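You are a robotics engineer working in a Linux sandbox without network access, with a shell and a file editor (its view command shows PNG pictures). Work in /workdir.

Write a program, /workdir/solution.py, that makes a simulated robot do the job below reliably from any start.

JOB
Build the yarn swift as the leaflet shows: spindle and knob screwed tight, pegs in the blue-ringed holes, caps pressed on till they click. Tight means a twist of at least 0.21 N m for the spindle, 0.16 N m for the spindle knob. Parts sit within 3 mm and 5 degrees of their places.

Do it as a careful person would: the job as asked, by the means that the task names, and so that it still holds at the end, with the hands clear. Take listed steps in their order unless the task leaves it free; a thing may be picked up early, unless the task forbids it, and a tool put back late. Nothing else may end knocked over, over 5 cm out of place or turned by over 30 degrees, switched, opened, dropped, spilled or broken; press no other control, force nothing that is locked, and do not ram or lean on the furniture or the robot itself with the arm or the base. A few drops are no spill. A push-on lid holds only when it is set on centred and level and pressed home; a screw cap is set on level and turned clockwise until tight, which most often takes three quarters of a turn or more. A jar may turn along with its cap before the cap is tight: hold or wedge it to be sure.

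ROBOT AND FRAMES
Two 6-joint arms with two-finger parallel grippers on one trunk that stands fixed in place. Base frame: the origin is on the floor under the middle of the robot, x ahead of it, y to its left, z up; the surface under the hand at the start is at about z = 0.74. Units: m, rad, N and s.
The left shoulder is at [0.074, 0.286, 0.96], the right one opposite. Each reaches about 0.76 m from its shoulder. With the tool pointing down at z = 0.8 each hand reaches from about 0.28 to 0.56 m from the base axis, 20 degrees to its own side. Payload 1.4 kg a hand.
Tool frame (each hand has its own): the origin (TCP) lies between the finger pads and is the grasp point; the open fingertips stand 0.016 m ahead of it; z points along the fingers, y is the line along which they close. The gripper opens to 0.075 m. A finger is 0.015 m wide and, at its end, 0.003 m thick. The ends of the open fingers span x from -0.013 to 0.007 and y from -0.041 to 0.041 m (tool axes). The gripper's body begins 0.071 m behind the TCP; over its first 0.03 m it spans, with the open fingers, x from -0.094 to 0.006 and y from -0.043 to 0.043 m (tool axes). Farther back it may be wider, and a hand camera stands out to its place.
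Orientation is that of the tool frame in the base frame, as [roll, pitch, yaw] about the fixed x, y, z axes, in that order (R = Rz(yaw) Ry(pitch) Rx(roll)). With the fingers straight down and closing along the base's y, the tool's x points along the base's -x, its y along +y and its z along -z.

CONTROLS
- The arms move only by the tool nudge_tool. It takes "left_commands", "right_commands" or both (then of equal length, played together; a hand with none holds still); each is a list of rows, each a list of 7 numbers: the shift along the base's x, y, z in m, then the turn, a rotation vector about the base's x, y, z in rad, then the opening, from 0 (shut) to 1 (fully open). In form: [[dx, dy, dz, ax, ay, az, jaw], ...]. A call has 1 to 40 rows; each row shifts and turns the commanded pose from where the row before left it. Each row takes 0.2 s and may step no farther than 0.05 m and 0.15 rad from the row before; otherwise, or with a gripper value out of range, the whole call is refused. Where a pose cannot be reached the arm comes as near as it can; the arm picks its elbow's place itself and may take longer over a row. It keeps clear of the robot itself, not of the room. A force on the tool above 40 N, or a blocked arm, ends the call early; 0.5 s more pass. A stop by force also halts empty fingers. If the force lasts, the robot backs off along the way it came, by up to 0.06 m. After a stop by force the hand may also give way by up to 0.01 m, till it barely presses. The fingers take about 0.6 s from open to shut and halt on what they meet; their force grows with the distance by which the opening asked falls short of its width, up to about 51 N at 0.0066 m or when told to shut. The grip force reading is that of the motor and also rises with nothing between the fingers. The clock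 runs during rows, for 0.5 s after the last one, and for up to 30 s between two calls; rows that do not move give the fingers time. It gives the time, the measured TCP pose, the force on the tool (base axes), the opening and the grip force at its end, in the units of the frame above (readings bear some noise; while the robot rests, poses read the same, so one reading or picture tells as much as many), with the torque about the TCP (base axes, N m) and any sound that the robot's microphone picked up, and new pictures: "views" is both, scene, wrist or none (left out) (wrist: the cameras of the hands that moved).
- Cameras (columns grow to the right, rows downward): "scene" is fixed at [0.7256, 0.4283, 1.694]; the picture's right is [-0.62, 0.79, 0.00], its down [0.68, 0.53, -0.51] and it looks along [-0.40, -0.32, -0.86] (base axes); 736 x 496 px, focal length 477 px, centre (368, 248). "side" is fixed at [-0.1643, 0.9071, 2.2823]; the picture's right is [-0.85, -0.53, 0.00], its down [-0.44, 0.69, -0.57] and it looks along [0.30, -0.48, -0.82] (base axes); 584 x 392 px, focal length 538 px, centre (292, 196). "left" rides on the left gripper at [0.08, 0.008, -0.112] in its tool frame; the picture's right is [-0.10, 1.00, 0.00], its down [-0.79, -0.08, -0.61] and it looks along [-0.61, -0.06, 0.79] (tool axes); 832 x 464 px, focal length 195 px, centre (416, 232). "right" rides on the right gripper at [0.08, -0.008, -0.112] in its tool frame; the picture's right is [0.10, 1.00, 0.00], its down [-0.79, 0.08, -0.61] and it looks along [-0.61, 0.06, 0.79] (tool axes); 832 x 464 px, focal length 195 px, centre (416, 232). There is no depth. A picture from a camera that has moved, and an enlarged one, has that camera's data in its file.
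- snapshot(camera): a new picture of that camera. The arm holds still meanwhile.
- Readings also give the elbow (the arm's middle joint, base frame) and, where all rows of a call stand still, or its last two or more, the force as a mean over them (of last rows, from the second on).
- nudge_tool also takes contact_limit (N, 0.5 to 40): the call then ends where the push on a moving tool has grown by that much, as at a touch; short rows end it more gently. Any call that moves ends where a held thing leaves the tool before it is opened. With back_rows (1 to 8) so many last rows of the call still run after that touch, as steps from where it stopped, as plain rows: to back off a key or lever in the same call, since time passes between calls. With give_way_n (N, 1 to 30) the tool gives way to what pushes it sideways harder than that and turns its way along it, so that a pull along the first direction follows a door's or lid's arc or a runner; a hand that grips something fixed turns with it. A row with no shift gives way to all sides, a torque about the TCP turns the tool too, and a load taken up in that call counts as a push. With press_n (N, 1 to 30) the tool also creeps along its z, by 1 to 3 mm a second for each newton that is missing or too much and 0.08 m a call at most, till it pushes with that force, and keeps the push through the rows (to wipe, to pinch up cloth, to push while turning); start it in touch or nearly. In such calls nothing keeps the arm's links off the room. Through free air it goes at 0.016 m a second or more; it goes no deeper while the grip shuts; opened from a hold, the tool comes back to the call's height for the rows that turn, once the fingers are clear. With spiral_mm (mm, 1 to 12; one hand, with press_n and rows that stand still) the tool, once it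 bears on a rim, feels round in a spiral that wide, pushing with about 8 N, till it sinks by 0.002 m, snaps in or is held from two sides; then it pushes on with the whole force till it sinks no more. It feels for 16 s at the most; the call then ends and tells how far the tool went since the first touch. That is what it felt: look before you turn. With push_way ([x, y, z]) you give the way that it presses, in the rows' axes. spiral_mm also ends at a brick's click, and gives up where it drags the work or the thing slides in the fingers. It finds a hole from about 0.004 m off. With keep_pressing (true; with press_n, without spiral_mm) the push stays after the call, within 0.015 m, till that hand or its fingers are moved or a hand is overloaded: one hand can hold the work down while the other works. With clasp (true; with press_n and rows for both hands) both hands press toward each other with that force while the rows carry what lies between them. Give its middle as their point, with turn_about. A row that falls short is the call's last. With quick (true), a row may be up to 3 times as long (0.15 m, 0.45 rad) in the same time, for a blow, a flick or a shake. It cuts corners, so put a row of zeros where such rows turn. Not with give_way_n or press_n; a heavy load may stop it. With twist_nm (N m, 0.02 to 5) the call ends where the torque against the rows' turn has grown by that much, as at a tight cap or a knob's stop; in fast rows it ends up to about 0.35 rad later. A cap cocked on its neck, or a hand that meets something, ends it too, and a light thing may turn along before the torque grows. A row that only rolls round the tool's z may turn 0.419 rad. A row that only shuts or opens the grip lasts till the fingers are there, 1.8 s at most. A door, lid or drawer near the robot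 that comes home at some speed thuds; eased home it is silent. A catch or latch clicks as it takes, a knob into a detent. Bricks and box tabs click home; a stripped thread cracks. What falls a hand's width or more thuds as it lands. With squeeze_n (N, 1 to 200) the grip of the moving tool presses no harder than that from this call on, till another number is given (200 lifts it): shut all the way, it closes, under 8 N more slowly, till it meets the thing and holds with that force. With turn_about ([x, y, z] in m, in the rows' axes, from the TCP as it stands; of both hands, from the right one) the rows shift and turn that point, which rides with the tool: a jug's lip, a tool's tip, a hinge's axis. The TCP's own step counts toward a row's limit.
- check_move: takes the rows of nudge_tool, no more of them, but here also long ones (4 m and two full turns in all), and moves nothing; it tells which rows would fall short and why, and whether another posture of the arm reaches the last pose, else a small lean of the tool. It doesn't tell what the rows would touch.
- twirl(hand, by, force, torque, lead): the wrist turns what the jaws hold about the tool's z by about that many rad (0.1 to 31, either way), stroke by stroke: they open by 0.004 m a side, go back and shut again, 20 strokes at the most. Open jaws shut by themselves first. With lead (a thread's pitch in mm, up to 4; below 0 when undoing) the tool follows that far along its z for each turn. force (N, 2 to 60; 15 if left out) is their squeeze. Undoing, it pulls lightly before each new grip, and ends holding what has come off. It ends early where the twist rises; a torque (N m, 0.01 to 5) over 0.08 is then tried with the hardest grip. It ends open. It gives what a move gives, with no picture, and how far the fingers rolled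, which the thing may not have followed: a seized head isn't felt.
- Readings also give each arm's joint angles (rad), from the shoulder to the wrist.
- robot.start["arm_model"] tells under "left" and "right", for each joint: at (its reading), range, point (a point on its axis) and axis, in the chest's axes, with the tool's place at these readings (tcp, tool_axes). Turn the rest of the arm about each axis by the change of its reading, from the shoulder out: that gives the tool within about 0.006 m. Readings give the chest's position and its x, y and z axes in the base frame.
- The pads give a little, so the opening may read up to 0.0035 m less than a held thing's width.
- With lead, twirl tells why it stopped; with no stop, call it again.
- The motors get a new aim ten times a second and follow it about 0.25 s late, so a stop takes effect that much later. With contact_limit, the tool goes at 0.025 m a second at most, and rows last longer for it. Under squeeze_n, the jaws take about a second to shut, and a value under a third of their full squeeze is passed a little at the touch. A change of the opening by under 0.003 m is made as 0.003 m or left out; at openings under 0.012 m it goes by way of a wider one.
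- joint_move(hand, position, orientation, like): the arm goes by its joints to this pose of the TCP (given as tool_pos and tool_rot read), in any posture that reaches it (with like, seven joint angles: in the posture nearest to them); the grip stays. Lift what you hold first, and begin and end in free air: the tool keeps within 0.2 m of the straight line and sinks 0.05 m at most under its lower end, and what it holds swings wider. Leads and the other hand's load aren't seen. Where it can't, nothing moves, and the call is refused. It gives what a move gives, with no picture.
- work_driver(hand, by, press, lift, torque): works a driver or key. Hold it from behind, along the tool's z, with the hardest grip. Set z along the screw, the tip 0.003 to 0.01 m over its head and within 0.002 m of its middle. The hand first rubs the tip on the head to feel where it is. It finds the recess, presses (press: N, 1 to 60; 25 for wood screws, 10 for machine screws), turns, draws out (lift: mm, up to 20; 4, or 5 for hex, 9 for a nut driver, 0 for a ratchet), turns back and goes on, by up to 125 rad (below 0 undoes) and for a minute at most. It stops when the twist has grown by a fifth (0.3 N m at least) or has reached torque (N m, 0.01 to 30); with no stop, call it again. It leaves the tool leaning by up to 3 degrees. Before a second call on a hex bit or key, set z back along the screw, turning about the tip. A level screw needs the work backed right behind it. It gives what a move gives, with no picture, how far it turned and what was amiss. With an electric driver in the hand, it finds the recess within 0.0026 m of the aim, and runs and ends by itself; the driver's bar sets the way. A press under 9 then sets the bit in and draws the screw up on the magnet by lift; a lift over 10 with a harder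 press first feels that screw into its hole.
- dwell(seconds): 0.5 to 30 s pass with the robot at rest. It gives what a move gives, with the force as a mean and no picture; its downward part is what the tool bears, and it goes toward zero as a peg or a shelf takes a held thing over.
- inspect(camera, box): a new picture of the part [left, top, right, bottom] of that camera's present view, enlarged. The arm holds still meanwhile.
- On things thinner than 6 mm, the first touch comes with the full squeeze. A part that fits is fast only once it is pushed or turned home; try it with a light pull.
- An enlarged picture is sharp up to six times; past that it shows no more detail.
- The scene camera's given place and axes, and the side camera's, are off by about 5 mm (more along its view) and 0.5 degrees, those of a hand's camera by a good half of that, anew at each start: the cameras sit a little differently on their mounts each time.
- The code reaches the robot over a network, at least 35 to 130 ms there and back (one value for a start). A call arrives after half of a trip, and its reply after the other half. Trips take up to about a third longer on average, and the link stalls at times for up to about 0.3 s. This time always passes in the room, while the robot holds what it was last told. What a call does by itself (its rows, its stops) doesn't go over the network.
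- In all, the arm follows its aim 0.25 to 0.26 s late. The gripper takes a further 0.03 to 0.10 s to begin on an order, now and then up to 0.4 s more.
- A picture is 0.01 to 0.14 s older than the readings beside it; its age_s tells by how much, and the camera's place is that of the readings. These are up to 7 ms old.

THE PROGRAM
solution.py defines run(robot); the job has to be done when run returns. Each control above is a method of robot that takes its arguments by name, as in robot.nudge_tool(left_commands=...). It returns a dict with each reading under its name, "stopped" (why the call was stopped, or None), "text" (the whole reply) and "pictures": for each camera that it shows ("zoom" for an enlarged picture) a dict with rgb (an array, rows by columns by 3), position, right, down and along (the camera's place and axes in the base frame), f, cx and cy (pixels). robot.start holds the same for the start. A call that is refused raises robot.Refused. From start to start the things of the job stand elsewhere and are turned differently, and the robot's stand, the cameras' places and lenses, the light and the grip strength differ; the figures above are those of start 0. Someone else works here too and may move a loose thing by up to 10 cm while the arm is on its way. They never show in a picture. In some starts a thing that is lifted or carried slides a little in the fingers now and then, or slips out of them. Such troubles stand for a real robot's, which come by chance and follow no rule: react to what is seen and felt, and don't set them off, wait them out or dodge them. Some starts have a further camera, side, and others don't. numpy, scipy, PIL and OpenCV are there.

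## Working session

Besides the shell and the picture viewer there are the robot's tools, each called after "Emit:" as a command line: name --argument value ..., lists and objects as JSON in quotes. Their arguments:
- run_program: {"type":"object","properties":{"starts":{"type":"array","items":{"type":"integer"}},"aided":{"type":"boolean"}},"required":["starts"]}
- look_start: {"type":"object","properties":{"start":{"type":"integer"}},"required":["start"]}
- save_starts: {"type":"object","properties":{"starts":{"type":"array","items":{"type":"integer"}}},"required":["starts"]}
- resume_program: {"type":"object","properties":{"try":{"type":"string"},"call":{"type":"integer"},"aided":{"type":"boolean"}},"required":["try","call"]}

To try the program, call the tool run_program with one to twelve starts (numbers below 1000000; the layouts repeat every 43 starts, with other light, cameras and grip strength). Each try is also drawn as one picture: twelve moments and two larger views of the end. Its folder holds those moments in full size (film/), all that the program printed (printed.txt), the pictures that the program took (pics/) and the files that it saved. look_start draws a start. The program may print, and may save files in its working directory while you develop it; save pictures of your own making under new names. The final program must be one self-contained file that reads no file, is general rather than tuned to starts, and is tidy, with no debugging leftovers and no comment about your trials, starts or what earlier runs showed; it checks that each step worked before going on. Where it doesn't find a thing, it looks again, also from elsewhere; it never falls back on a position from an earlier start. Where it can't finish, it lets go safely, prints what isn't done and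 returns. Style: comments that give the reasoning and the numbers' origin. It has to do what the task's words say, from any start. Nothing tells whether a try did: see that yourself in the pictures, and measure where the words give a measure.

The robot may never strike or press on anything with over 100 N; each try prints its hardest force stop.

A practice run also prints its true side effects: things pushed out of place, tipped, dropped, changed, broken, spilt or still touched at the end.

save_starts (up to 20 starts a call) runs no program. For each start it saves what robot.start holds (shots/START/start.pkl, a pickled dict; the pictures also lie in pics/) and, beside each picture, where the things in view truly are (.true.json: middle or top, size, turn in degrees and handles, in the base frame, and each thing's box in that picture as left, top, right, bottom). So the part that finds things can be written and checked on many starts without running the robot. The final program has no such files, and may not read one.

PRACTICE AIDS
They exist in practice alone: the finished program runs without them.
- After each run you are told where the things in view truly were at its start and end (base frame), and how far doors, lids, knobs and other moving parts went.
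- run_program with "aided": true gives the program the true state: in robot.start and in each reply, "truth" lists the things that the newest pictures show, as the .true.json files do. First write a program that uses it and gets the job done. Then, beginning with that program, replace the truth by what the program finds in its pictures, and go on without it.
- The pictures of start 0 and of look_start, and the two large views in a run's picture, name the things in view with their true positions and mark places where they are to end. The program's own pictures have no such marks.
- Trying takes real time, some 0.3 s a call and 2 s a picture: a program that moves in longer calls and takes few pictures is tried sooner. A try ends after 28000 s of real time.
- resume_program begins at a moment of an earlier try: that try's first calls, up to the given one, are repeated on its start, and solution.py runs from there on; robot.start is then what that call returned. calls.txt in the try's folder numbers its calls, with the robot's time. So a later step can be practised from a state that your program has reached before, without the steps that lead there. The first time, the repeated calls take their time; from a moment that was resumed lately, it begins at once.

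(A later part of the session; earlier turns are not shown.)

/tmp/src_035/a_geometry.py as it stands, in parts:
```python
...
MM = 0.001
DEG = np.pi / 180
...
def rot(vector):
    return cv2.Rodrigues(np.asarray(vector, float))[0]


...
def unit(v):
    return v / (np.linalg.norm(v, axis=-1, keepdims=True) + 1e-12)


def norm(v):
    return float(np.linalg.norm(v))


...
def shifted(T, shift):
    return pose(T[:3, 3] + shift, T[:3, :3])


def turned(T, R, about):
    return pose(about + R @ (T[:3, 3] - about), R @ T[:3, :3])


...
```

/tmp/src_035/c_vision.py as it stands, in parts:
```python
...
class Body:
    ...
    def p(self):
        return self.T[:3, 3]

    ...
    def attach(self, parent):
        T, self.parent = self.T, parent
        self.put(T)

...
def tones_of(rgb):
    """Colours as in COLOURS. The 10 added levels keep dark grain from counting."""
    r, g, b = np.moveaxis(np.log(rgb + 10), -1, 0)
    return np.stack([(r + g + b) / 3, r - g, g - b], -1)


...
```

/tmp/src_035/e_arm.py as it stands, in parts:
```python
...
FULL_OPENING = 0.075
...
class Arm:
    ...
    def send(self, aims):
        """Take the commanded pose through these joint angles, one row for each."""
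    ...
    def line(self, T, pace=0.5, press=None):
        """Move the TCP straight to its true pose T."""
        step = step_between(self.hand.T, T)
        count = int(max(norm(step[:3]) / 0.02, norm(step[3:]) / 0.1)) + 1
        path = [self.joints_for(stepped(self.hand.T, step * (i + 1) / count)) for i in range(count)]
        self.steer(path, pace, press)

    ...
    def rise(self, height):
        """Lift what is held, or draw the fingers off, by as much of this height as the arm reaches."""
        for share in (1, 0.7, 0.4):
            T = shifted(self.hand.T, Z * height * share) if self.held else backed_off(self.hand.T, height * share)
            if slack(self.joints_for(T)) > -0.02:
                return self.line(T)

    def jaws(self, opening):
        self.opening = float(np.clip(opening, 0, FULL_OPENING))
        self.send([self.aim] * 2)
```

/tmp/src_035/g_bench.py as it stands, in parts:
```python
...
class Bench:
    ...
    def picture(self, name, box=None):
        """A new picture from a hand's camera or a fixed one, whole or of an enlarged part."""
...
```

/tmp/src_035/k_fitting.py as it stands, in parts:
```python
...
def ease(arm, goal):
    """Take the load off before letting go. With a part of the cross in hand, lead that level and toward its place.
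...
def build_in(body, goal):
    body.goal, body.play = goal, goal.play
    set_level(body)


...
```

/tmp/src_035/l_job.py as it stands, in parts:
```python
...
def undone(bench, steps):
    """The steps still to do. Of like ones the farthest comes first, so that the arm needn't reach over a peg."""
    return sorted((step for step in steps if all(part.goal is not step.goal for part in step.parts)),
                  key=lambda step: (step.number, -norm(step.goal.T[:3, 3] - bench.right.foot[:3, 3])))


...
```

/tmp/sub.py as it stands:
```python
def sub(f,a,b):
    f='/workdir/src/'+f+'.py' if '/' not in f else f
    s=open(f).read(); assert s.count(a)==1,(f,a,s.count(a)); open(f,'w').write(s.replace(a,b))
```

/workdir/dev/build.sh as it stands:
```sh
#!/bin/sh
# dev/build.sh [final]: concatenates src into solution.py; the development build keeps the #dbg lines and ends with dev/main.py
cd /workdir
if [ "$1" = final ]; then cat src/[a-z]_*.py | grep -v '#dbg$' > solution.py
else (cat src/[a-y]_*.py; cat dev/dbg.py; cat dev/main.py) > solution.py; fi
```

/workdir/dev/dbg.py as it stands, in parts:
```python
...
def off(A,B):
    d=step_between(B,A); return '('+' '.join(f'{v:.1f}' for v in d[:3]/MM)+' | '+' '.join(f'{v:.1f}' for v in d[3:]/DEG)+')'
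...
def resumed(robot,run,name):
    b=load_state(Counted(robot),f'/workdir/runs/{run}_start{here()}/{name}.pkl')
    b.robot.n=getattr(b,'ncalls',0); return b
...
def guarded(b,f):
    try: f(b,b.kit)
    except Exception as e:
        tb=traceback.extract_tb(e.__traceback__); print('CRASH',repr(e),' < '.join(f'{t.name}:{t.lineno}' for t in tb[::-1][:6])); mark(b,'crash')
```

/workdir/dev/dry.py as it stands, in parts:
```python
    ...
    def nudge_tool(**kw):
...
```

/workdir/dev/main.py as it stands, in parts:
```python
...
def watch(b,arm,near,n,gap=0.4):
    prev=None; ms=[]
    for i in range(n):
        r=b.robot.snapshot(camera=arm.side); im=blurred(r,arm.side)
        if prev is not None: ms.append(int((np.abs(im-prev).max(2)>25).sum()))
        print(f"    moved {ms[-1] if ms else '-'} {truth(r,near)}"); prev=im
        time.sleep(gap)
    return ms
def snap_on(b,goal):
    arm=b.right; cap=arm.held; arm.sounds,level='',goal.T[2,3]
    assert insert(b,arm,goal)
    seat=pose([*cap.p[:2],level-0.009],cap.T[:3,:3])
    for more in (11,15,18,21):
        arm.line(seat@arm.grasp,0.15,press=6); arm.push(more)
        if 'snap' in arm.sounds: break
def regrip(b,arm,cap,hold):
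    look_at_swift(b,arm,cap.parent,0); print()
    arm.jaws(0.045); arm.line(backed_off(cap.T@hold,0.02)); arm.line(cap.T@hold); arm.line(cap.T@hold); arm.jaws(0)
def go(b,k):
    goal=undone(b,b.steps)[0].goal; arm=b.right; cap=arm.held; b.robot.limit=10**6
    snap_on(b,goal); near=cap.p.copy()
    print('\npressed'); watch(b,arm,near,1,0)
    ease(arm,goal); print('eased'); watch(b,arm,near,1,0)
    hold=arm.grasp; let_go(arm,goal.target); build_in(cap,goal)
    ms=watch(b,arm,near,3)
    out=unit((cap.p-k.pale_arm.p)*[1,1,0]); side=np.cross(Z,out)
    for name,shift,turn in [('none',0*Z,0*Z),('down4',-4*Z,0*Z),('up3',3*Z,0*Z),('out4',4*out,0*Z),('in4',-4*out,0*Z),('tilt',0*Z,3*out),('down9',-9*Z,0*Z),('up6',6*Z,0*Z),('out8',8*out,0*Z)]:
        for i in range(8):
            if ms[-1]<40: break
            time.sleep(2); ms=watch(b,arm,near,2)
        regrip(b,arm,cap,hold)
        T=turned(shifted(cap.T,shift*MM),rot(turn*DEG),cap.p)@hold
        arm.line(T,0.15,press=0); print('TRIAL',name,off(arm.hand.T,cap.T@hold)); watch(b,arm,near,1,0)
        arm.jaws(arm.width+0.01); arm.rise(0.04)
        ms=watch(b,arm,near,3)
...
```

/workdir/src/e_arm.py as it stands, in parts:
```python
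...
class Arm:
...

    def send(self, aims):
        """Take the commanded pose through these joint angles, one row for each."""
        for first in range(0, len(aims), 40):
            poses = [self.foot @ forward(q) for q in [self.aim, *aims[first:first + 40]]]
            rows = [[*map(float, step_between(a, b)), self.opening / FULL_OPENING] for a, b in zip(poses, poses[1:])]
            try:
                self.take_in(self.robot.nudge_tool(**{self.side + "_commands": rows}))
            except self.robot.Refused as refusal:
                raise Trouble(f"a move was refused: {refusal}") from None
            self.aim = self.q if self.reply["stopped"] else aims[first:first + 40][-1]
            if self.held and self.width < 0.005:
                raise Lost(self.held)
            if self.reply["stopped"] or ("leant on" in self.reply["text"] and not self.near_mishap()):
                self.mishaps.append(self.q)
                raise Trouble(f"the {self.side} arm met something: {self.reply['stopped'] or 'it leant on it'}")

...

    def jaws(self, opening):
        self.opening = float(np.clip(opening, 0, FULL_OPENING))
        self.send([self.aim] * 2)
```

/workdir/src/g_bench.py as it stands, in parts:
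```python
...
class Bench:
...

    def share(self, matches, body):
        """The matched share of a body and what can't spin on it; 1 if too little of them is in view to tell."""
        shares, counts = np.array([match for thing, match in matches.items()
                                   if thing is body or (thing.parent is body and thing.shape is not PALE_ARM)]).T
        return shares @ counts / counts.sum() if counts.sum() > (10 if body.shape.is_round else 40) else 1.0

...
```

```bash
cd /workdir; python3 - <<'EOF'
import glob,numpy as np,cv2,json
from PIL import Image
fs=sorted(glob.glob('runs/037_start9/pics/*_right.png'),key=lambda f:int(f.split('/')[-1].split('_')[0]))
prev=None
def tones(rgb):
    r,g,b=np.moveaxis(np.log(rgb+10),-1,0); return np.stack([r-g,g-b],-1)
for f in fs:
    im=cv2.GaussianBlur(np.array(Image.open(f).convert('RGB'),np.float32),(0,0),1.2); j=json.load(open(f[:-3]+'json'))
    if prev is not None and np.linalg.norm(np.array(j['position'])-pj['position'])<0.0008:
        d=np.abs(tones(im)-tones(prev)).max(2)
        print(f.split('/')[-1],int((np.abs(im-prev).max(2)>25).sum()),'mean',(im.mean()/prev.mean()).round(3),'hue',[(d>t).sum().item() for t in (.08,.12,.2)],'dp',(np.linalg.norm(np.array(j['position'])-pj['position'])*1000).round(2))
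    prev,pj=im,j
EOF
```

```text
842_right.png 2 mean 1.013 hue [0, 0, 0] dp 0.0
843_right.png 0 mean 0.972 hue [1, 0, 0] dp 0.0
844_right.png 1 mean 1.066 hue [5, 0, 0] dp 0.14
857_right.png 26 mean 0.926 hue [9, 0, 0] dp 0.0
858_right.png 14 mean 1.041 hue [33, 14, 0] dp 0.1
859_right.png 2 mean 1.068 hue [12, 0, 0] dp 0.1
872_right.png 13 mean 0.983 hue [19, 0, 0] dp 0.14
873_right.png 3 mean 1.04 hue [2, 0, 0] dp 0.0
874_right.png 0 mean 0.986 hue [4, 0, 0] dp 0.1
888_right.png 1 mean 0.996 hue [32, 15, 1] dp 0.1
889_right.png 18 mean 1.057 hue [5, 0, 0] dp 0.14
890_right.png 21 mean 0.948 hue [20, 6, 0] dp 0.0
903_right.png 1826 mean 0.964 hue [2454, 2055, 1584] dp 0.2
904_right.png 796 mean 1.018 hue [2296, 1366, 560] dp 0.0
905_right.png 13848 mean 1.091 hue [12986, 12254, 11438] dp 0.32
906_right.png 4246 mean 0.909 hue [4752, 4032, 2880] dp 0.14
907_right.png 10397 mean 1.044 hue [11209, 10399, 9446] dp 0.24
908_right.png 4852 mean 1.019 hue [5254, 4432, 3560] dp 0.1
909_right.png 8361 mean 0.972 hue [8597, 7753, 6718] dp 0.22
910_right.png 4241 mean 0.987 hue [4939, 4284, 3233] dp 0.22
911_right.png 8263 mean 1.07 hue [8429, 7663, 6801] dp 0.22
912_right.png 7209 mean 0.985 hue [6844, 5959, 4905] dp 0.1
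913_right.png 5784 mean 0.918 hue [5566, 4839, 3938] dp 0.22
914_right.png 5005 mean 1.113 hue [4782, 4052, 3158] dp 0.0
915_right.png 8522 mean 0.979 hue [8937, 8059, 7073] dp 0.3
916_right.png 1252 mean 0.893 hue [680, 438, 237] dp 0.1
917_right.png 366 mean 1.025 hue [1271, 776, 405] dp 0.22
918_right.png 23 mean 1.106 hue [61, 25, 0] dp 0.0
919_right.png 0 mean 0.964 hue [45, 14, 0] dp 0.1
932_right.png 5 mean 1.008 hue [7, 0, 0] dp 0.14
933_right.png 0 mean 0.951 hue [8, 0, 0] dp 0.1
934_right.png 222 mean 1.108 hue [7, 0, 0] dp 0.1
948_right.png 29 mean 1.044 hue [31, 2, 0] dp 0.1
949_right.png 9797 mean 0.885 hue [66, 18, 0] dp 0.0
950_right.png 172342 mean 1.169 hue [370, 79, 0] dp 0.36
951_right.png 23 mean 0.927 hue [16, 1, 0] dp 0.0
952_right.png 3 mean 1.034 hue [38, 13, 0] dp 0.1
965_right.png 4338 mean 0.924 hue [4840, 4020, 2848] dp 0.1
966_right.png 7146 mean 1.03 hue [7899, 7034, 5813] dp 0.0
967_right.png 8538 mean 0.947 hue [9314, 8532, 7397] dp 0.33
968_right.png 91624 mean 1.137 hue [7849, 7069, 5871] dp 0.0
969_right.png 4945 mean 0.942 hue [4966, 4099, 2941] dp 0.1
970_right.png 5189 mean 1.047 hue [5396, 4592, 3434] dp 0.0
971_right.png 12448 mean 0.998 hue [13277, 12616, 11635] dp 0.32
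972_right.png 3482 mean 0.975 hue [4379, 3513, 2056] dp 0.1
973_right.png 8900 mean 0.976 hue [9335, 8512, 7496] dp 0.71
974_right.png 5428 mean 1.005 hue [5870, 5025, 3614] dp 0.0
975_right.png 10161 mean 1.068 hue [10384, 9580, 8574] dp 0.24
976_right.png 5156 mean 0.958 hue [5451, 4748, 3571] dp 0.1
977_right.png 8150 mean 0.935 hue [8220, 7380, 6333] dp 0.2
978_right.png 4839 mean 1.057 hue [5562, 4643, 3483] dp 0.0
979_right.png 3705 mean 0.979 hue [5010, 4045, 2865] dp 0.33
980_right.png 1824 mean 1.054 hue [2947, 1971, 1109] dp 0.1
981_right.png 11250 mean 0.926 hue [11163, 10549, 9548] dp 0.22
982_right.png 7158 mean 1.065 hue [7029, 6078, 4906] dp 0.0
983_right.png 6544 mean 0.921 hue [5722, 5013, 3933] dp 0.0
996_right.png 136270 mean 1.14 hue [48, 5, 0] dp 0.14
997_right.png 89 mean 0.909 hue [1, 0, 0] dp 0.0
998_right.png 103 mean 0.986 hue [255, 10, 0] dp 0.32
999_right.png 4 mean 0.968 hue [20, 5, 0] dp 0.1
1000_right.png 2 mean 1.07 hue [5, 0, 0] dp 0.1
1014_right.png 40 mean 0.93 hue [2, 0, 0] dp 0.1
1015_right.png 36 mean 1.093 hue [4, 0, 0] dp 0.1
```

View /tmp/m2.png

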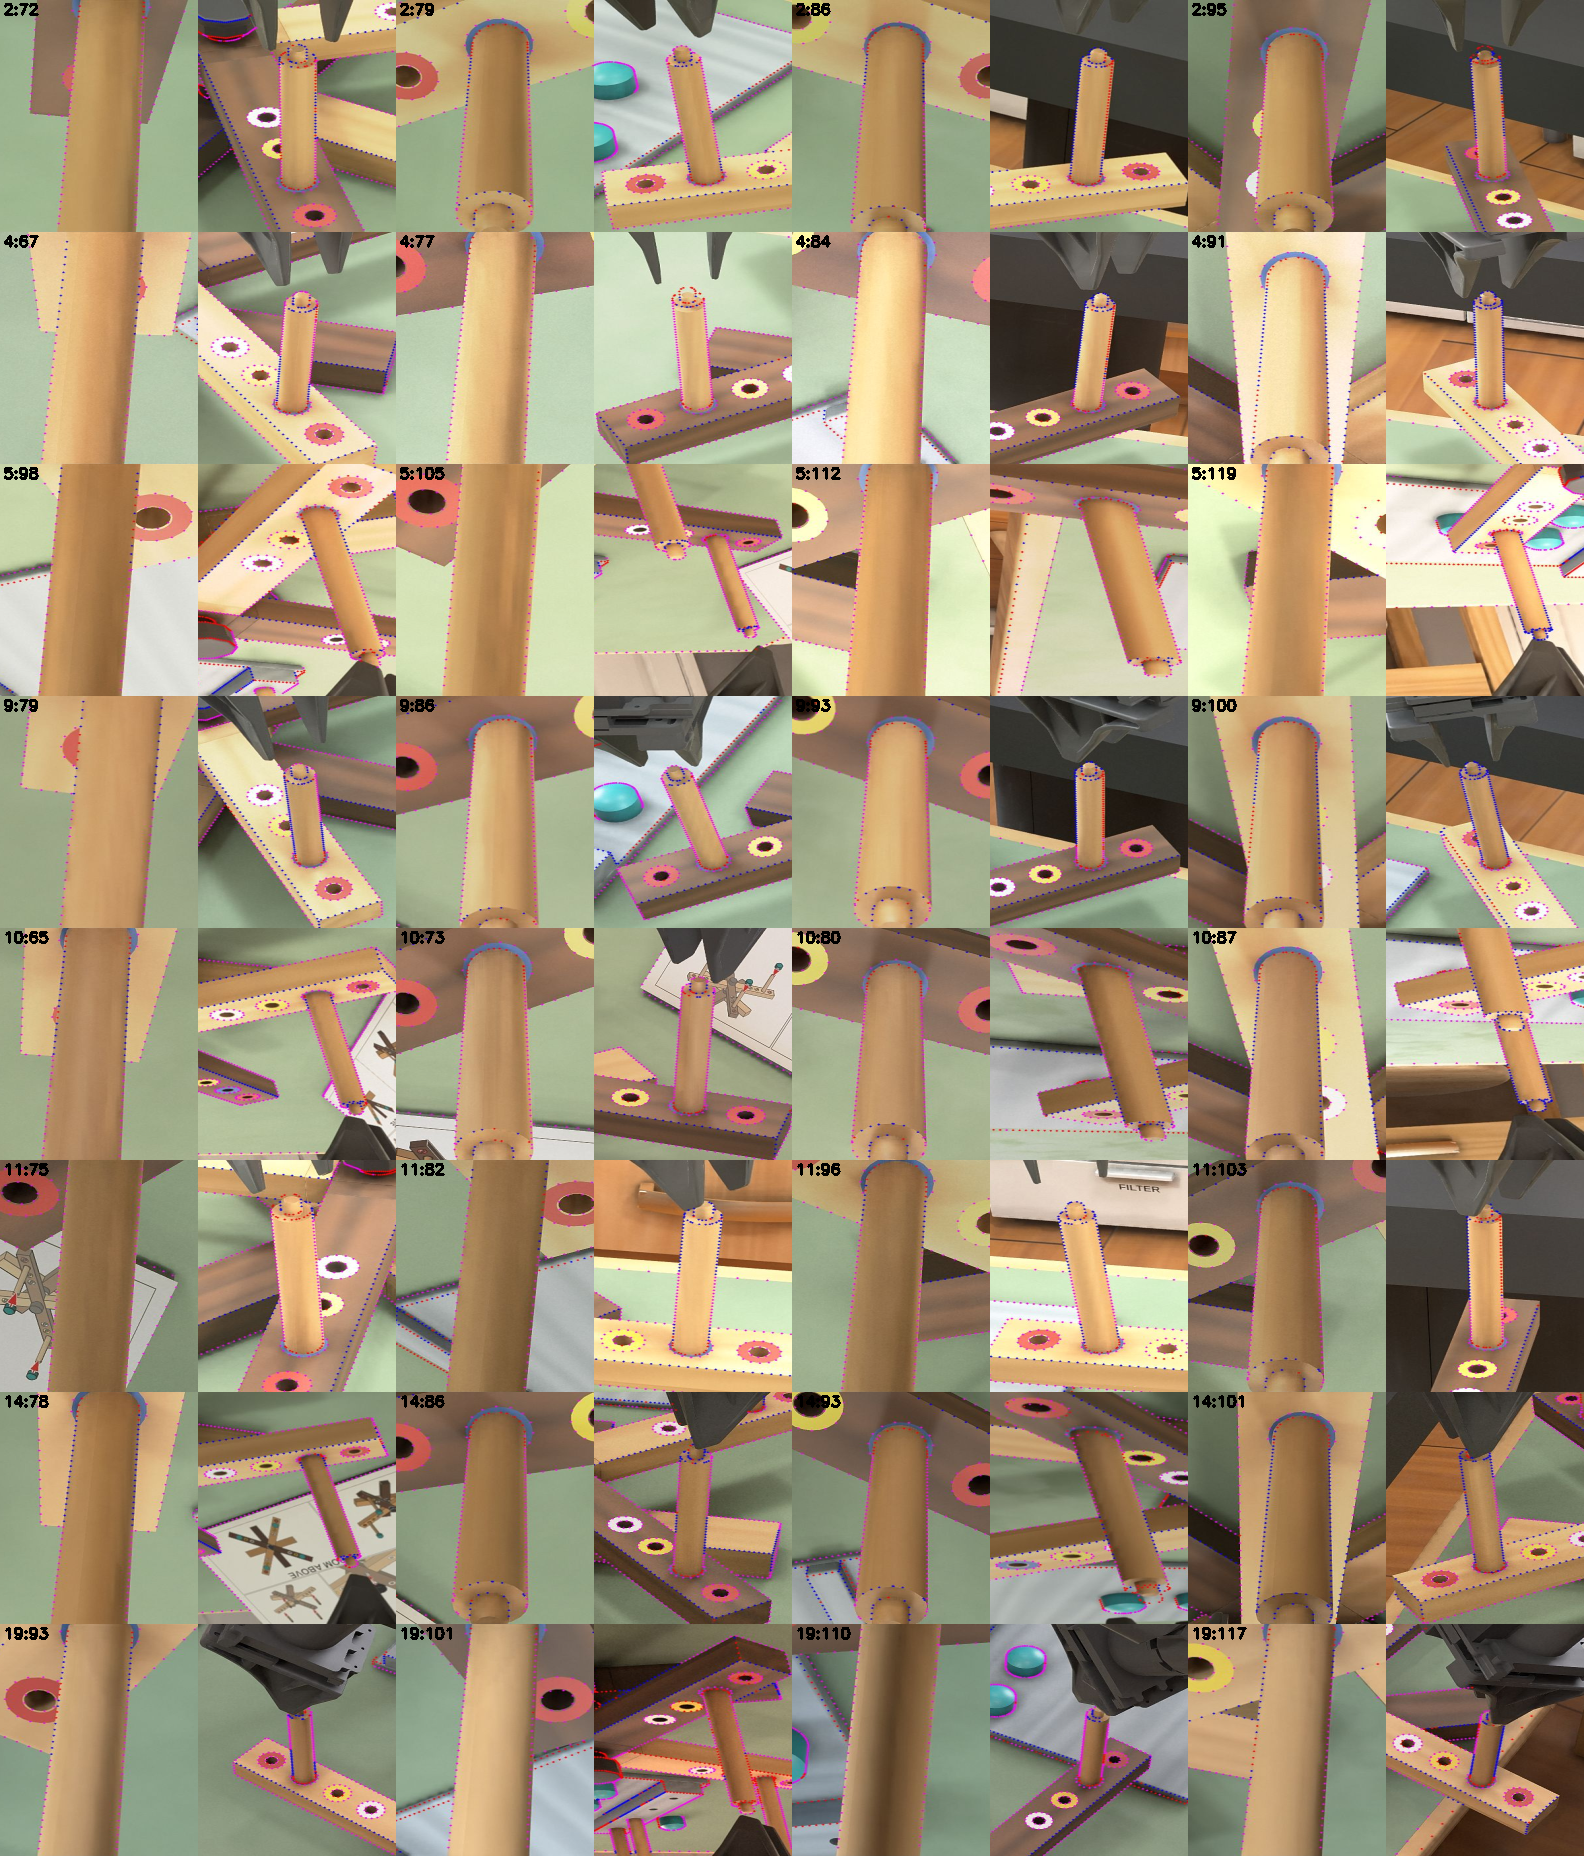

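```bash
cd /workdir; cat > /tmp/e.py <<'EOF'
exec(open('/tmp/sub.py').read())
sub('e_arm','def send(self, aims):','def send(self, aims, **options):')
sub('e_arm','nudge_tool(**{self.side + "_commands": rows}))','nudge_tool(**{self.side + "_commands": rows}, **options))')
sub('e_arm','''    def jaws(self, opening):
        self.opening = float(np.clip(opening, 0, FULL_OPENING))
        self.send([self.aim] * 2)
''','''    def jaws(self, opening):
        self.opening = float(np.clip(opening, 0, FULL_OPENING))
        self.send([self.aim] * 2, squeeze_n=200)

    def loosen(self):
        """Slacken the grip by degrees, so that any strain goes out slowly, and leave the pads 1.5 mm off the part."""
        for squeeze in (12, 4, 1):
            self.send([self.aim], squeeze_n=squeeze)
            print(f"grip {self.reply[self.side + '_grip_force']} {self.width}", end=" ")  #dbg
        self.opening = self.width + 0.003
        self.send([self.aim] * 2)
''')
sub('g_bench','''    def share(self, matches, body):''','''    def astir(self, arm):
        """Whether anything moves before this hand's camera. Hue is compared, since exposure is never twice the same."""
        before = self.picture(arm.side)
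        arm.send([arm.aim])
        hues = [tones_of(cv2.GaussianBlur(picture.rgb, (0, 0), 1.2))[..., 1:] for picture in (before, self.picture(arm.side))]
        print(f"astir {np.sum(np.abs(hues[1] - hues[0]).max(2) > 0.17)}", end=" ")  #dbg
        return np.sum(np.abs(hues[1] - hues[0]).max(2) > 0.17) > 25

    def share(self, matches, body):''')
EOF
python3 /tmp/e.py; python3 - <<'EOF'
s=open('/workdir/dev/main.py').read()
i=s.index('def go(b,k):')
s=s[:i]+'''def release(b,arm,near,gentle):
    for i in range(5):
        if gentle or i: arm.loosen()
        else: arm.jaws(0.033)
        st=b.astir(arm); print('cage width',arm.width,st)
        if not st: break
        watch(b,arm,near,1,0)
        arm.jaws(0); print('    reclosed',arm.width); watch(b,arm,near,1,0)
    arm.jaws(0.04); arm.rise(0.04)
    for i in range(15):
        if not b.astir(arm): break
        time.sleep(2)
    print('risen, waited',i)
def go(b,k):
    goal=undone(b,b.steps)[0].goal; arm=b.right; cap=arm.held; b.robot.limit=10**6
    snap_on(b,goal); near=cap.p.copy()
    ease(arm,goal); print('eased'); watch(b,arm,near,1,0)
    hold=arm.grasp; cap.attach(goal.target); arm.held=None; build_in(cap,goal); release(b,arm,near,True)
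    out=unit((cap.p-k.pale_arm.p)*[1,1,0]); side=np.cross(Z,out)
    for name,shift,turn,gentle in [('out4',4*out,0*Z,1),('out7',7*out,0*Z,1),('in7',-7*out,0*Z,1),('out5 down5',5*out-5*Z,0*Z,1),('down9',-9*Z,0*Z,1),('out5 fast',5*out,0*Z,0),('down9 fast',-9*Z,0*Z,0)]:
        regrip(b,arm,cap,hold)
        T=turned(shifted(cap.T,shift*MM),rot(turn*DEG),cap.p)@hold
        arm.line(T,0.15,press=0); print('TRIAL',name,off(arm.hand.T,cap.T@hold)); watch(b,arm,near,1,0)
        release(b,arm,near,gentle)
def run(robot):
    b=resumed(robot,'035','hover762'); guarded(b,go)
'''
open('/workdir/dev/main.py','w').write(s)
EOF
sh dev/build.sh
```

```text
(no output)
```

Emit:
resume_program --try "035_start9" --call 762 --aided true

```text
start 9: the program ran to its end; ended at 1363 s after 332 calls; force stops 0; side effects: none; picture: runs/038_start9/film.png
truly, at the start (base frame, m): pale swift foot middle [0.415, 0.04, 0.759], turned -90.0 degrees; dark swift foot middle [0.42, 0.375, 0.768], turned 0.0 degrees; nylon bush middle [0.269, -0.239, 0.754], turned -52.0 degrees; pale swift arm middle [0.504, 0.489, 0.759], turned -1.0 degrees; dark swift arm middle [0.42, 0.303, 0.766], turned 0.0 degrees; skein peg middle [0.49, -0.22, 0.808], turned -90.0 degrees; skein peg middle [0.49, -0.27, 0.808], turned -90.0 degrees; skein peg middle [0.49, -0.32, 0.808], turned -90.0 degrees; skein peg middle [0.49, -0.37, 0.808], turned -90.0 degrees; spindle middle [0.237, -0.398, 0.757], turned -155.0 degrees; spindle knob middle [0.257, -0.322, 0.759], turned -57.0 degrees; peg cap middle [0.42, -0.225, 0.758], turned -90.0 degrees; peg cap middle [0.42, -0.29, 0.758], turned -90.0 degrees; peg cap middle [0.562, -0.31, 0.75], turned 134.0 degrees; peg cap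 middle [0.358, -0.285, 0.758], turned 28.0 degrees; peg rack middle [0.38, -0.295, 0.752], turned -90.0 degrees
truly, at the end (base frame, m): pale swift foot middle [0.372, -0.006, 0.759], turned 3.0 degrees; dark swift foot middle [0.372, -0.006, 0.752], turned -87.0 degrees; nylon bush middle [0.372, -0.006, 0.788], turned -15.0 degrees; pale swift arm middle [0.372, -0.006, 0.804], turned -134.0 degrees; dark swift arm middle [0.372, -0.006, 0.804], turned -44.0 degrees; skein peg middle [0.48, -0.11, 0.858], turned -180.0 degrees; skein peg middle [0.476, 0.102, 0.858], turned 1.0 degrees; skein peg middle [0.263, 0.097, 0.858], turned -119.0 degrees; skein peg middle [0.269, -0.115, 0.858], turned 2.0 degrees; spindle middle [0.372, -0.006, 0.795], turned 117.0 degrees; spindle knob middle [0.372, -0.006, 0.826], turned 19.0 degrees; peg cap middle [0.419, -0.225, 0.758], turned -90.0 degrees; peg cap middle [0.419, -0.29, 0.758], turned -90.0 degrees; peg cap middle [0.476, 0.102, 0.919], turned -131.0 degrees; peg cap middle [0.357, -0.285, 0.758], turned 28.0 degrees; yarn swift leaflet middle [0.753, -0.057, 0.873], turned -100.0 degrees
31 True
    moved - cap [474, 102, 919] y-120 t0 peg [474, 103, 858] y12 t0 arm [372, -7, 804] y-133 t0
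    reclosed 0.0288
    moved - cap [473, 104, 919] y-131 t1 peg [474, 103, 859] y2 t1 arm [372, -7, 804] y-133 t0
grip 13.7 0.0293 grip 6.9 0.0298 grip 5.6 0.0298 astir 404 cage width 0.0305 True
    moved - cap [474, 104, 919] y-130 t1 peg [475, 103, 859] y2 t1 arm [372, -7, 804] y-133 t0
    reclosed 0.0288
    moved - cap [473, 104, 919] y-130 t2 peg [475, 103, 858] y2 t2 arm [372, -7, 804] y-134 t0
grip 13.8 0.0293 grip 6.5 0.0298 grip 5.4 0.0298 astir 118 cage width 0.0307 True
    moved - cap [473, 104, 919] y-130 t1 peg [474, 103, 859] y2 t1 arm [372, -7, 804] y-133 t0
    reclosed 0.0288
    moved - cap [473, 104, 919] y-130 t1 peg [474, 103, 858] y2 t1 arm [372, -7, 804] y-133 t0
grip 13.4 0.0293 grip 6.4 0.0295 grip 5.4 0.0298 astir 348 cage width 0.0307 True
    moved - cap [473, 104, 919] y-130 t1 peg [474, 103, 859] y2 t1 arm [372, -7, 804] y-133 t0
    reclosed 0.0288
    moved - cap [473, 104, 919] y-130 t1 peg [474, 103, 858] y2 t1 arm [372, -7, 804] y-133 t0
grip 14.1 0.0293 grip 6.7 0.0295 grip 5.1 0.0298 astir 0 cage width 0.0307 False
astir 0 risen, waited 0
 <s 0.78 [9] 
TRIAL out5 fast (0.5 1.5 -3.7 | -0.3 0.6 0.1)
    moved - cap [477, 105, 917] y-130 t1 peg [476, 104, 856] y2 t1 arm [372, -7, 804] y-133 t1
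astir 0 cage width 0.0329 False
astir 0 risen, waited 0
 <s 0.87 [10] 
TRIAL down9 fast (0.1 0.1 -6.6 | 0.2 -0.2 0.0)
    moved - cap [476, 102, 913] y-130 t0 peg [476, 103, 853] y3 t0 arm [372, -7, 805] y-133 t3
astir 3349 cage width 0.0329 True
    moved - cap [472, 100, 919] y-135 t2 peg [473, 102, 858] y-3 t2 arm [372, -6, 804] y-133 t0
    reclosed 0.029
    moved - cap [476, 103, 918] y-131 t1 peg [476, 103, 857] y1 t1 arm [372, -6, 804] y-134 t0
grip 13.8 0.0293 grip 6.2 0.0298 grip 5.9 0.0298 astir 274 cage width 0.0307 True
    moved - cap [476, 102, 919] y-131 t0 peg [476, 102, 858] y1 t0 arm [372, -6, 804] y-134 t0
    reclosed 0.0288
    moved - cap [476, 103, 919] y-131 t0 peg [476, 102, 858] y1 t0 arm [372, -6, 804] y-134 t0
grip 14.5 0.0293 grip 6.5 0.0295 grip 5.3 0.0295 astir 27 cage width 0.0326 True
    moved - cap [476, 102, 919] y-131 t0 peg [476, 102, 858] y1 t0 arm [372, -6, 804] y-134 t0
    reclosed 0.0288
    moved - cap [476, 103, 919] y-131 t0 peg [476, 102, 858] y1 t0 arm [372, -6, 804] y-134 t0
grip 13.8 0.0293 grip 6.6 0.0295 grip 5.3 0.0298 astir 7 cage width 0.0336 False
astir 0 risen, waited 0
```

```bash
cd /workdir; cat runs/038_start9/printed.txt | cut -c1-260
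```

```text
== hover762 call 762 t 1103 cpu 0
cap 0.97/154 <s 0.82 (-4.1 -5.1 1.8)> [1] in hand (-0.0 1.1 -6.6 | 0.5 0.1 0.0) miss (-3.7 -2.0 12.4 | -0.4 0.8 0.0)
cap 0.94/157 <s 0.85 (-2.2 -3.4 1.2)> [2] in hand (-0.6 -0.0 -0.7 | 0.2 0.0 -0.1) miss (-0.6 0.2 -0.1 | -0.1 0.1 0.0)
9:(-1.7 -1.7 3.1) 6:(-0.9 -1.1 3.9) 3:(-0.3 -0.7 1.2) 2:(-3.3 -3.2 -5.2) cap 0.94/165 <s 0.75 (-1.7 -2.4 0.9)> [3] in hand (-0.2 -0.0 0.7 | -0.5 -0.0 -0.2) LEFT [-2.1  -0.3  -0.37]
   ! nudge_tool 779 None heard: snap
eased
    moved - cap [472, 104, 914] y171 t1 peg [472, 104, 854] y-57 t1 arm [372, -7, 804] y-132 t2
grip 13.8 0.0293 grip 6.8 0.0295 grip 5.5 0.0295 astir 0 cage width 0.0326 False
astir 0 risen, waited 0
 <s 0.82 [4] 
TRIAL out4 (0.4 0.3 -3.4 | -0.4 0.5 -0.0)
    moved - cap [475, 105, 917] y171 t1 peg [474, 105, 856] y-56 t1 arm [372, -7, 804] y-132 t1
grip 13.7 0.0293 grip 7.0 0.0295 grip 5.4 0.0295 astir 0 cage width 0.0326 False
astir 0 risen, waited 0
 <s 0.89 [5] 
TRIAL out7 (0.7 1.2 -5.5 | -0.9 0.9 0.1)
    moved - cap [476, 106, 914] y171 t1 peg [475, 105, 853] y-57 t1 arm [372, -6, 804] y-132 t2
grip 13.6 0.0293 grip 6.5 0.0295 grip 5.0 0.0298 astir 0 cage width 0.0326 False
astir 0 risen, waited 0
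 <s 0.89 [6] 
TRIAL in7 (-3.1 -3.4 -1.6 | 0.0 0.0 0.2)
    moved - cap [473, 102, 922] y171 t2 peg [472, 103, 861] y-56 t2 arm [372, -6, 804] y-132 t0
grip 14.0 0.0293 grip 7.1 0.0295 grip 5.2 0.0298 astir 1235 cage width 0.0305 True
    moved - cap [473, 103, 919] y171 t1 peg [472, 104, 859] y-56 t1 arm [372, -6, 804] y-132 t0
    reclosed 0.0288
    moved - cap [474, 103, 919] y171 t1 peg [473, 104, 859] y-57 t1 arm [372, -7, 804] y-132 t0
grip 13.7 0.0293 grip 7.0 0.0298 grip 5.2 0.0298 astir 520 cage width 0.0307 True
    moved - cap [473, 104, 919] y171 t1 peg [472, 104, 859] y-57 t1 arm [372, -7, 804] y-132 t0
    reclosed 0.0288
    moved - cap [473, 103, 919] y171 t1 peg [472, 104, 859] y-57 t1 arm [372, -7, 804] y-132 t0
grip 13.4 0.0293 grip 7.2 0.0298 grip 5.0 0.0298 astir 343 cage width 0.0336 True
    moved - cap [473, 104, 919] y171 t1 peg [472, 105, 859] y-57 t1 arm [372, -7, 804] y-132 t0
    reclosed 0.0288
    moved - cap [473, 104, 919] y171 t1 peg [472, 104, 859] y-57 t1 arm [372, -7, 804] y-132 t0
grip 13.5 0.0293 grip 7.1 0.0298 grip 5.6 0.0298 astir 1142 cage width 0.0336 True
    moved - cap [473, 104, 919] y169 t1 peg [473, 105, 858] y-59 t1 arm [372, -7, 804] y-132 t0
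    reclosed 0.0288
    moved - cap [473, 104, 919] y169 t1 peg [473, 105, 859] y-59 t1 arm [372, -7, 804] y-132 t0
grip 13.7 0.0293 grip 6.6 0.0295 grip 5.1 0.0298 astir 324 cage width 0.0307 True
    moved - cap [473, 105, 919] y169 t1 peg [473, 105, 858] y-59 t1 arm [372, -7, 804] y-132 t0
    reclosed 0.0288
    moved - cap [473, 104, 919] y169 t1 peg [473, 105, 858] y-59 t1 arm [372, -7, 804] y-132 t0
astir 0 risen, waited 0
 <s 0.87 [7] 
TRIAL out5 down5 (2.2 2.0 -4.2 | -0.2 0.1 -0.2)
    moved - cap [474, 106, 914] y169 t0 peg [474, 106, 854] y-59 t0 arm [372, -6, 804] y-132 t2
grip 13.5 0.0293 grip 6.2 0.0295 grip 5.5 0.0298 astir 56 cage width 0.0307 True
    moved - cap [472, 105, 919] y169 t0 peg [472, 105, 858] y-59 t0 arm [372, -7, 804] y-132 t0
    reclosed 0.0283
    moved - cap [473, 104, 919] y169 t0 peg [472, 105, 858] y-59 t0 arm [372, -7, 804] y-132 t0
grip 13.2 0.0288 grip 6.6 0.0293 grip 5.0 0.0293 astir 96 cage width 0.0302 True
    moved - cap [472, 105, 919] y169 t0 peg [472, 105, 858] y-59 t0 arm [372, -7, 804] y-132 t0
    reclosed 0.0286
    moved - cap [472, 105, 919] y169 t0 peg [472, 105, 858] y-59 t0 arm [372, -7, 804] y-132 t0
grip 13.7 0.0288 grip 6.8 0.0293 grip 5.3 0.0293 astir 132 cage width 0.03 True
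    moved - cap [472, 105, 919] y169 t0 peg [472, 105, 858] y-59 t0 arm [372, -7, 804] y-132 t0
    reclosed 0.0283
    moved - cap [473, 105, 919] y169 t0 peg [472, 105, 858] y-59 t0 arm [372, -7, 804] y-132 t0
grip 12.9 0.0288 grip 6.3 0.0293 grip 5.3 0.0293 astir 112 cage width 0.0302 True
    moved - cap [472, 105, 919] y169 t0 peg [472, 105, 858] y-59 t0 arm [372, -7, 804] y-132 t0
    reclosed 0.0283
    moved - cap [473, 105, 919] y169 t0 peg [472, 105, 858] y-59 t0 arm [372, -7, 804] y-132 t0
grip 13.3 0.0288 grip 6.7 0.029 grip 5.4 0.0293 astir 0 cage width 0.0302 False
astir 0 risen, waited 0
 <s 0.85 [8] 
TRIAL down9 (0.5 0.4 -5.3 | -0.0 -0.1 0.0)
    moved - cap [474, 104, 914] y169 t0 peg [474, 105, 854] y-59 t0 arm [372, -6, 804] y-132 t2
grip 13.7 0.0293 grip 6.4 0.0295 grip 5.4 0.0298 astir 3481 cage width 0.0331 True
    moved - cap [474, 102, 919] y-120 t0 peg [474, 103, 858] y12 t0 arm [372, -7, 804] y-133 t0
    reclosed 0.0288
    moved - cap [473, 104, 919] y-131 t1 peg [474, 103, 859] y2 t1 arm [372, -7, 804] y-133 t0
grip 13.7 0.0293 grip 6.9 0.0298 grip 5.6 0.0298 astir 404 cage width 0.0305 True
    moved - cap [474, 104, 919] y-130 t1 peg [475, 103, 859] y2 t1 arm [372, -7, 804] y-133 t0
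    reclosed 0.0288
    moved - cap [473, 104, 919] y-130 t2 peg [475, 103, 858] y2 t2 arm [372, -7, 804] y-134 t0
grip 13.8 0.0293 grip 6.5 0.0298 grip 5.4 0.0298 astir 118 cage width 0.0307 True
    moved - cap [473, 104, 919] y-130 t1 peg [474, 103, 859] y2 t1 arm [372, -7, 804] y-133 t0
    reclosed 0.0288
    moved - cap [473, 104, 919] y-130 t1 peg [474, 103, 858] y2 t1 arm [372, -7, 804] y-133 t0
grip 13.4 0.0293 grip 6.4 0.0295 grip 5.4 0.0298 astir 348 cage width 0.0307 True
    moved - cap [473, 104, 919] y-130 t1 peg [474, 103, 859] y2 t1 arm [372, -7, 804] y-133 t0
    reclosed 0.0288
    moved - cap [473, 104, 919] y-130 t1 peg [474, 103, 858] y2 t1 arm [372, -7, 804] y-133 t0
grip 14.1 0.0293 grip 6.7 0.0295 grip 5.1 0.0298 astir 0 cage width 0.0307 False
astir 0 risen, waited 0
 <s 0.78 [9] 
TRIAL out5 fast (0.5 1.5 -3.7 | -0.3 0.6 0.1)
    moved - cap [477, 105, 917] y-130 t1 peg [476, 104, 856] y2 t1 arm [372, -7, 804] y-133 t1
astir 0 cage width 0.0329 False
astir 0 risen, waited 0
 <s 0.87 [10] 
TRIAL down9 fast (0.1 0.1 -6.6 | 0.2 -0.2 0.0)
    moved - cap [476, 102, 913] y-130 t0 peg [476, 103, 853] y3 t0 arm [372, -7, 805] y-133 t3
astir 3349 cage width 0.0329 True
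    moved - cap [472, 100, 919] y-135 t2 peg [473, 102, 858] y-3 t2 arm [372, -6, 804] y-133 t0
    reclosed 0.029
    moved - cap [476, 103, 918] y-131 t1 peg [476, 103, 857] y1 t1 arm [372, -6, 804] y-134 t0
grip 13.8 0.0293 grip 6.2 0.0298 grip 5.9 0.0298 astir 274 cage width 0.0307 True
    moved - cap [476, 102, 919] y-131 t0 peg [476, 102, 858] y1 t0 arm [372, -6, 804] y-134 t0
    reclosed 0.0288
    moved - cap [476, 103, 919] y-131 t0 peg [476, 102, 858] y1 t0 arm [372, -6, 804] y-134 t0
grip 14.5 0.0293 grip 6.5 0.0295 grip 5.3 0.0295 astir 27 cage width 0.0326 True
    moved - cap [476, 102, 919] y-131 t0 peg [476, 102, 858] y1 t0 arm [372, -6, 804] y-134 t0
    reclosed 0.0288
    moved - cap [476, 103, 919] y-131 t0 peg [476, 102, 858] y1 t0 arm [372, -6, 804] y-134 t0
grip 13.8 0.0293 grip 6.6 0.0295 grip 5.3 0.0298 astir 7 cage width 0.0336 False
astir 0 risen, waited 0
```

```bash
cd /workdir; cp /tmp/main_whole.py dev/main.py; sh dev/build.sh; wc -l src/*.py solution.py; cat dev/build.sh; cat dev/main.py; cat src/z_run.py
```

```text
   102 src/a_geometry.py
   158 src/b_shapes.py
   287 src/c_vision.py
    46 src/d_kinematics.py
   197 src/e_arm.py
   225 src/f_search.py
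   202 src/g_bench.py
   103 src/h_survey.py
   258 src/i_plan.py
   175 src/j_hands.py
   334 src/k_fitting.py
   144 src/l_job.py
    12 src/z_run.py
  2316 solution.py
  4559 total
#!/bin/sh
# dev/build.sh [final]: concatenates src into solution.py; the development build keeps the #dbg lines and ends with dev/main.py
cd /workdir
if [ "$1" = final ]; then cat src/[a-z]_*.py | grep -v '#dbg$' > solution.py
else (cat src/[a-y]_*.py; cat dev/dbg.py; cat dev/main.py) > solution.py; fi
RESUME=('027','hover560')
def go(b,k):
    if not b.things: survey(b,k)
    build(b,k,b.steps)
    finish(b,b.steps); print('ALL DONE cross',yaw_of(k.pale_arm.local)/DEG)
def rewind(b,robot):
    a=b.right; peg=a.held; a.held=None; peg.attach(None); k=b.kit
    free=max((k.rack.T@pose(h) for h in RACK_HOLES),key=lambda T:min(norm(p.p-T[:3,3]) for p in k.pegs))
    peg.put(free); b.robot.n=547
    for a in b.arms: a.take_in(robot.start); a.aim=a.q.copy(); a.opening=a.width
def run(robot):
    if robot.start['clock']>1: b=resumed(robot,*RESUME); rewind(b,robot)
    else: b=Bench(Counted(robot)); b.kit=Kit(); b.steps=leaflet(b.kit)
    guarded(b,go)


def run(robot):
    bench, kit = Bench(robot), Kit()
    steps = leaflet(kit)
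    try:
        survey(bench, kit)
        build(bench, kit, steps)
    except Trouble as trouble:
        print("Giving up:", trouble)
    finally:
        finish(bench, steps)
```

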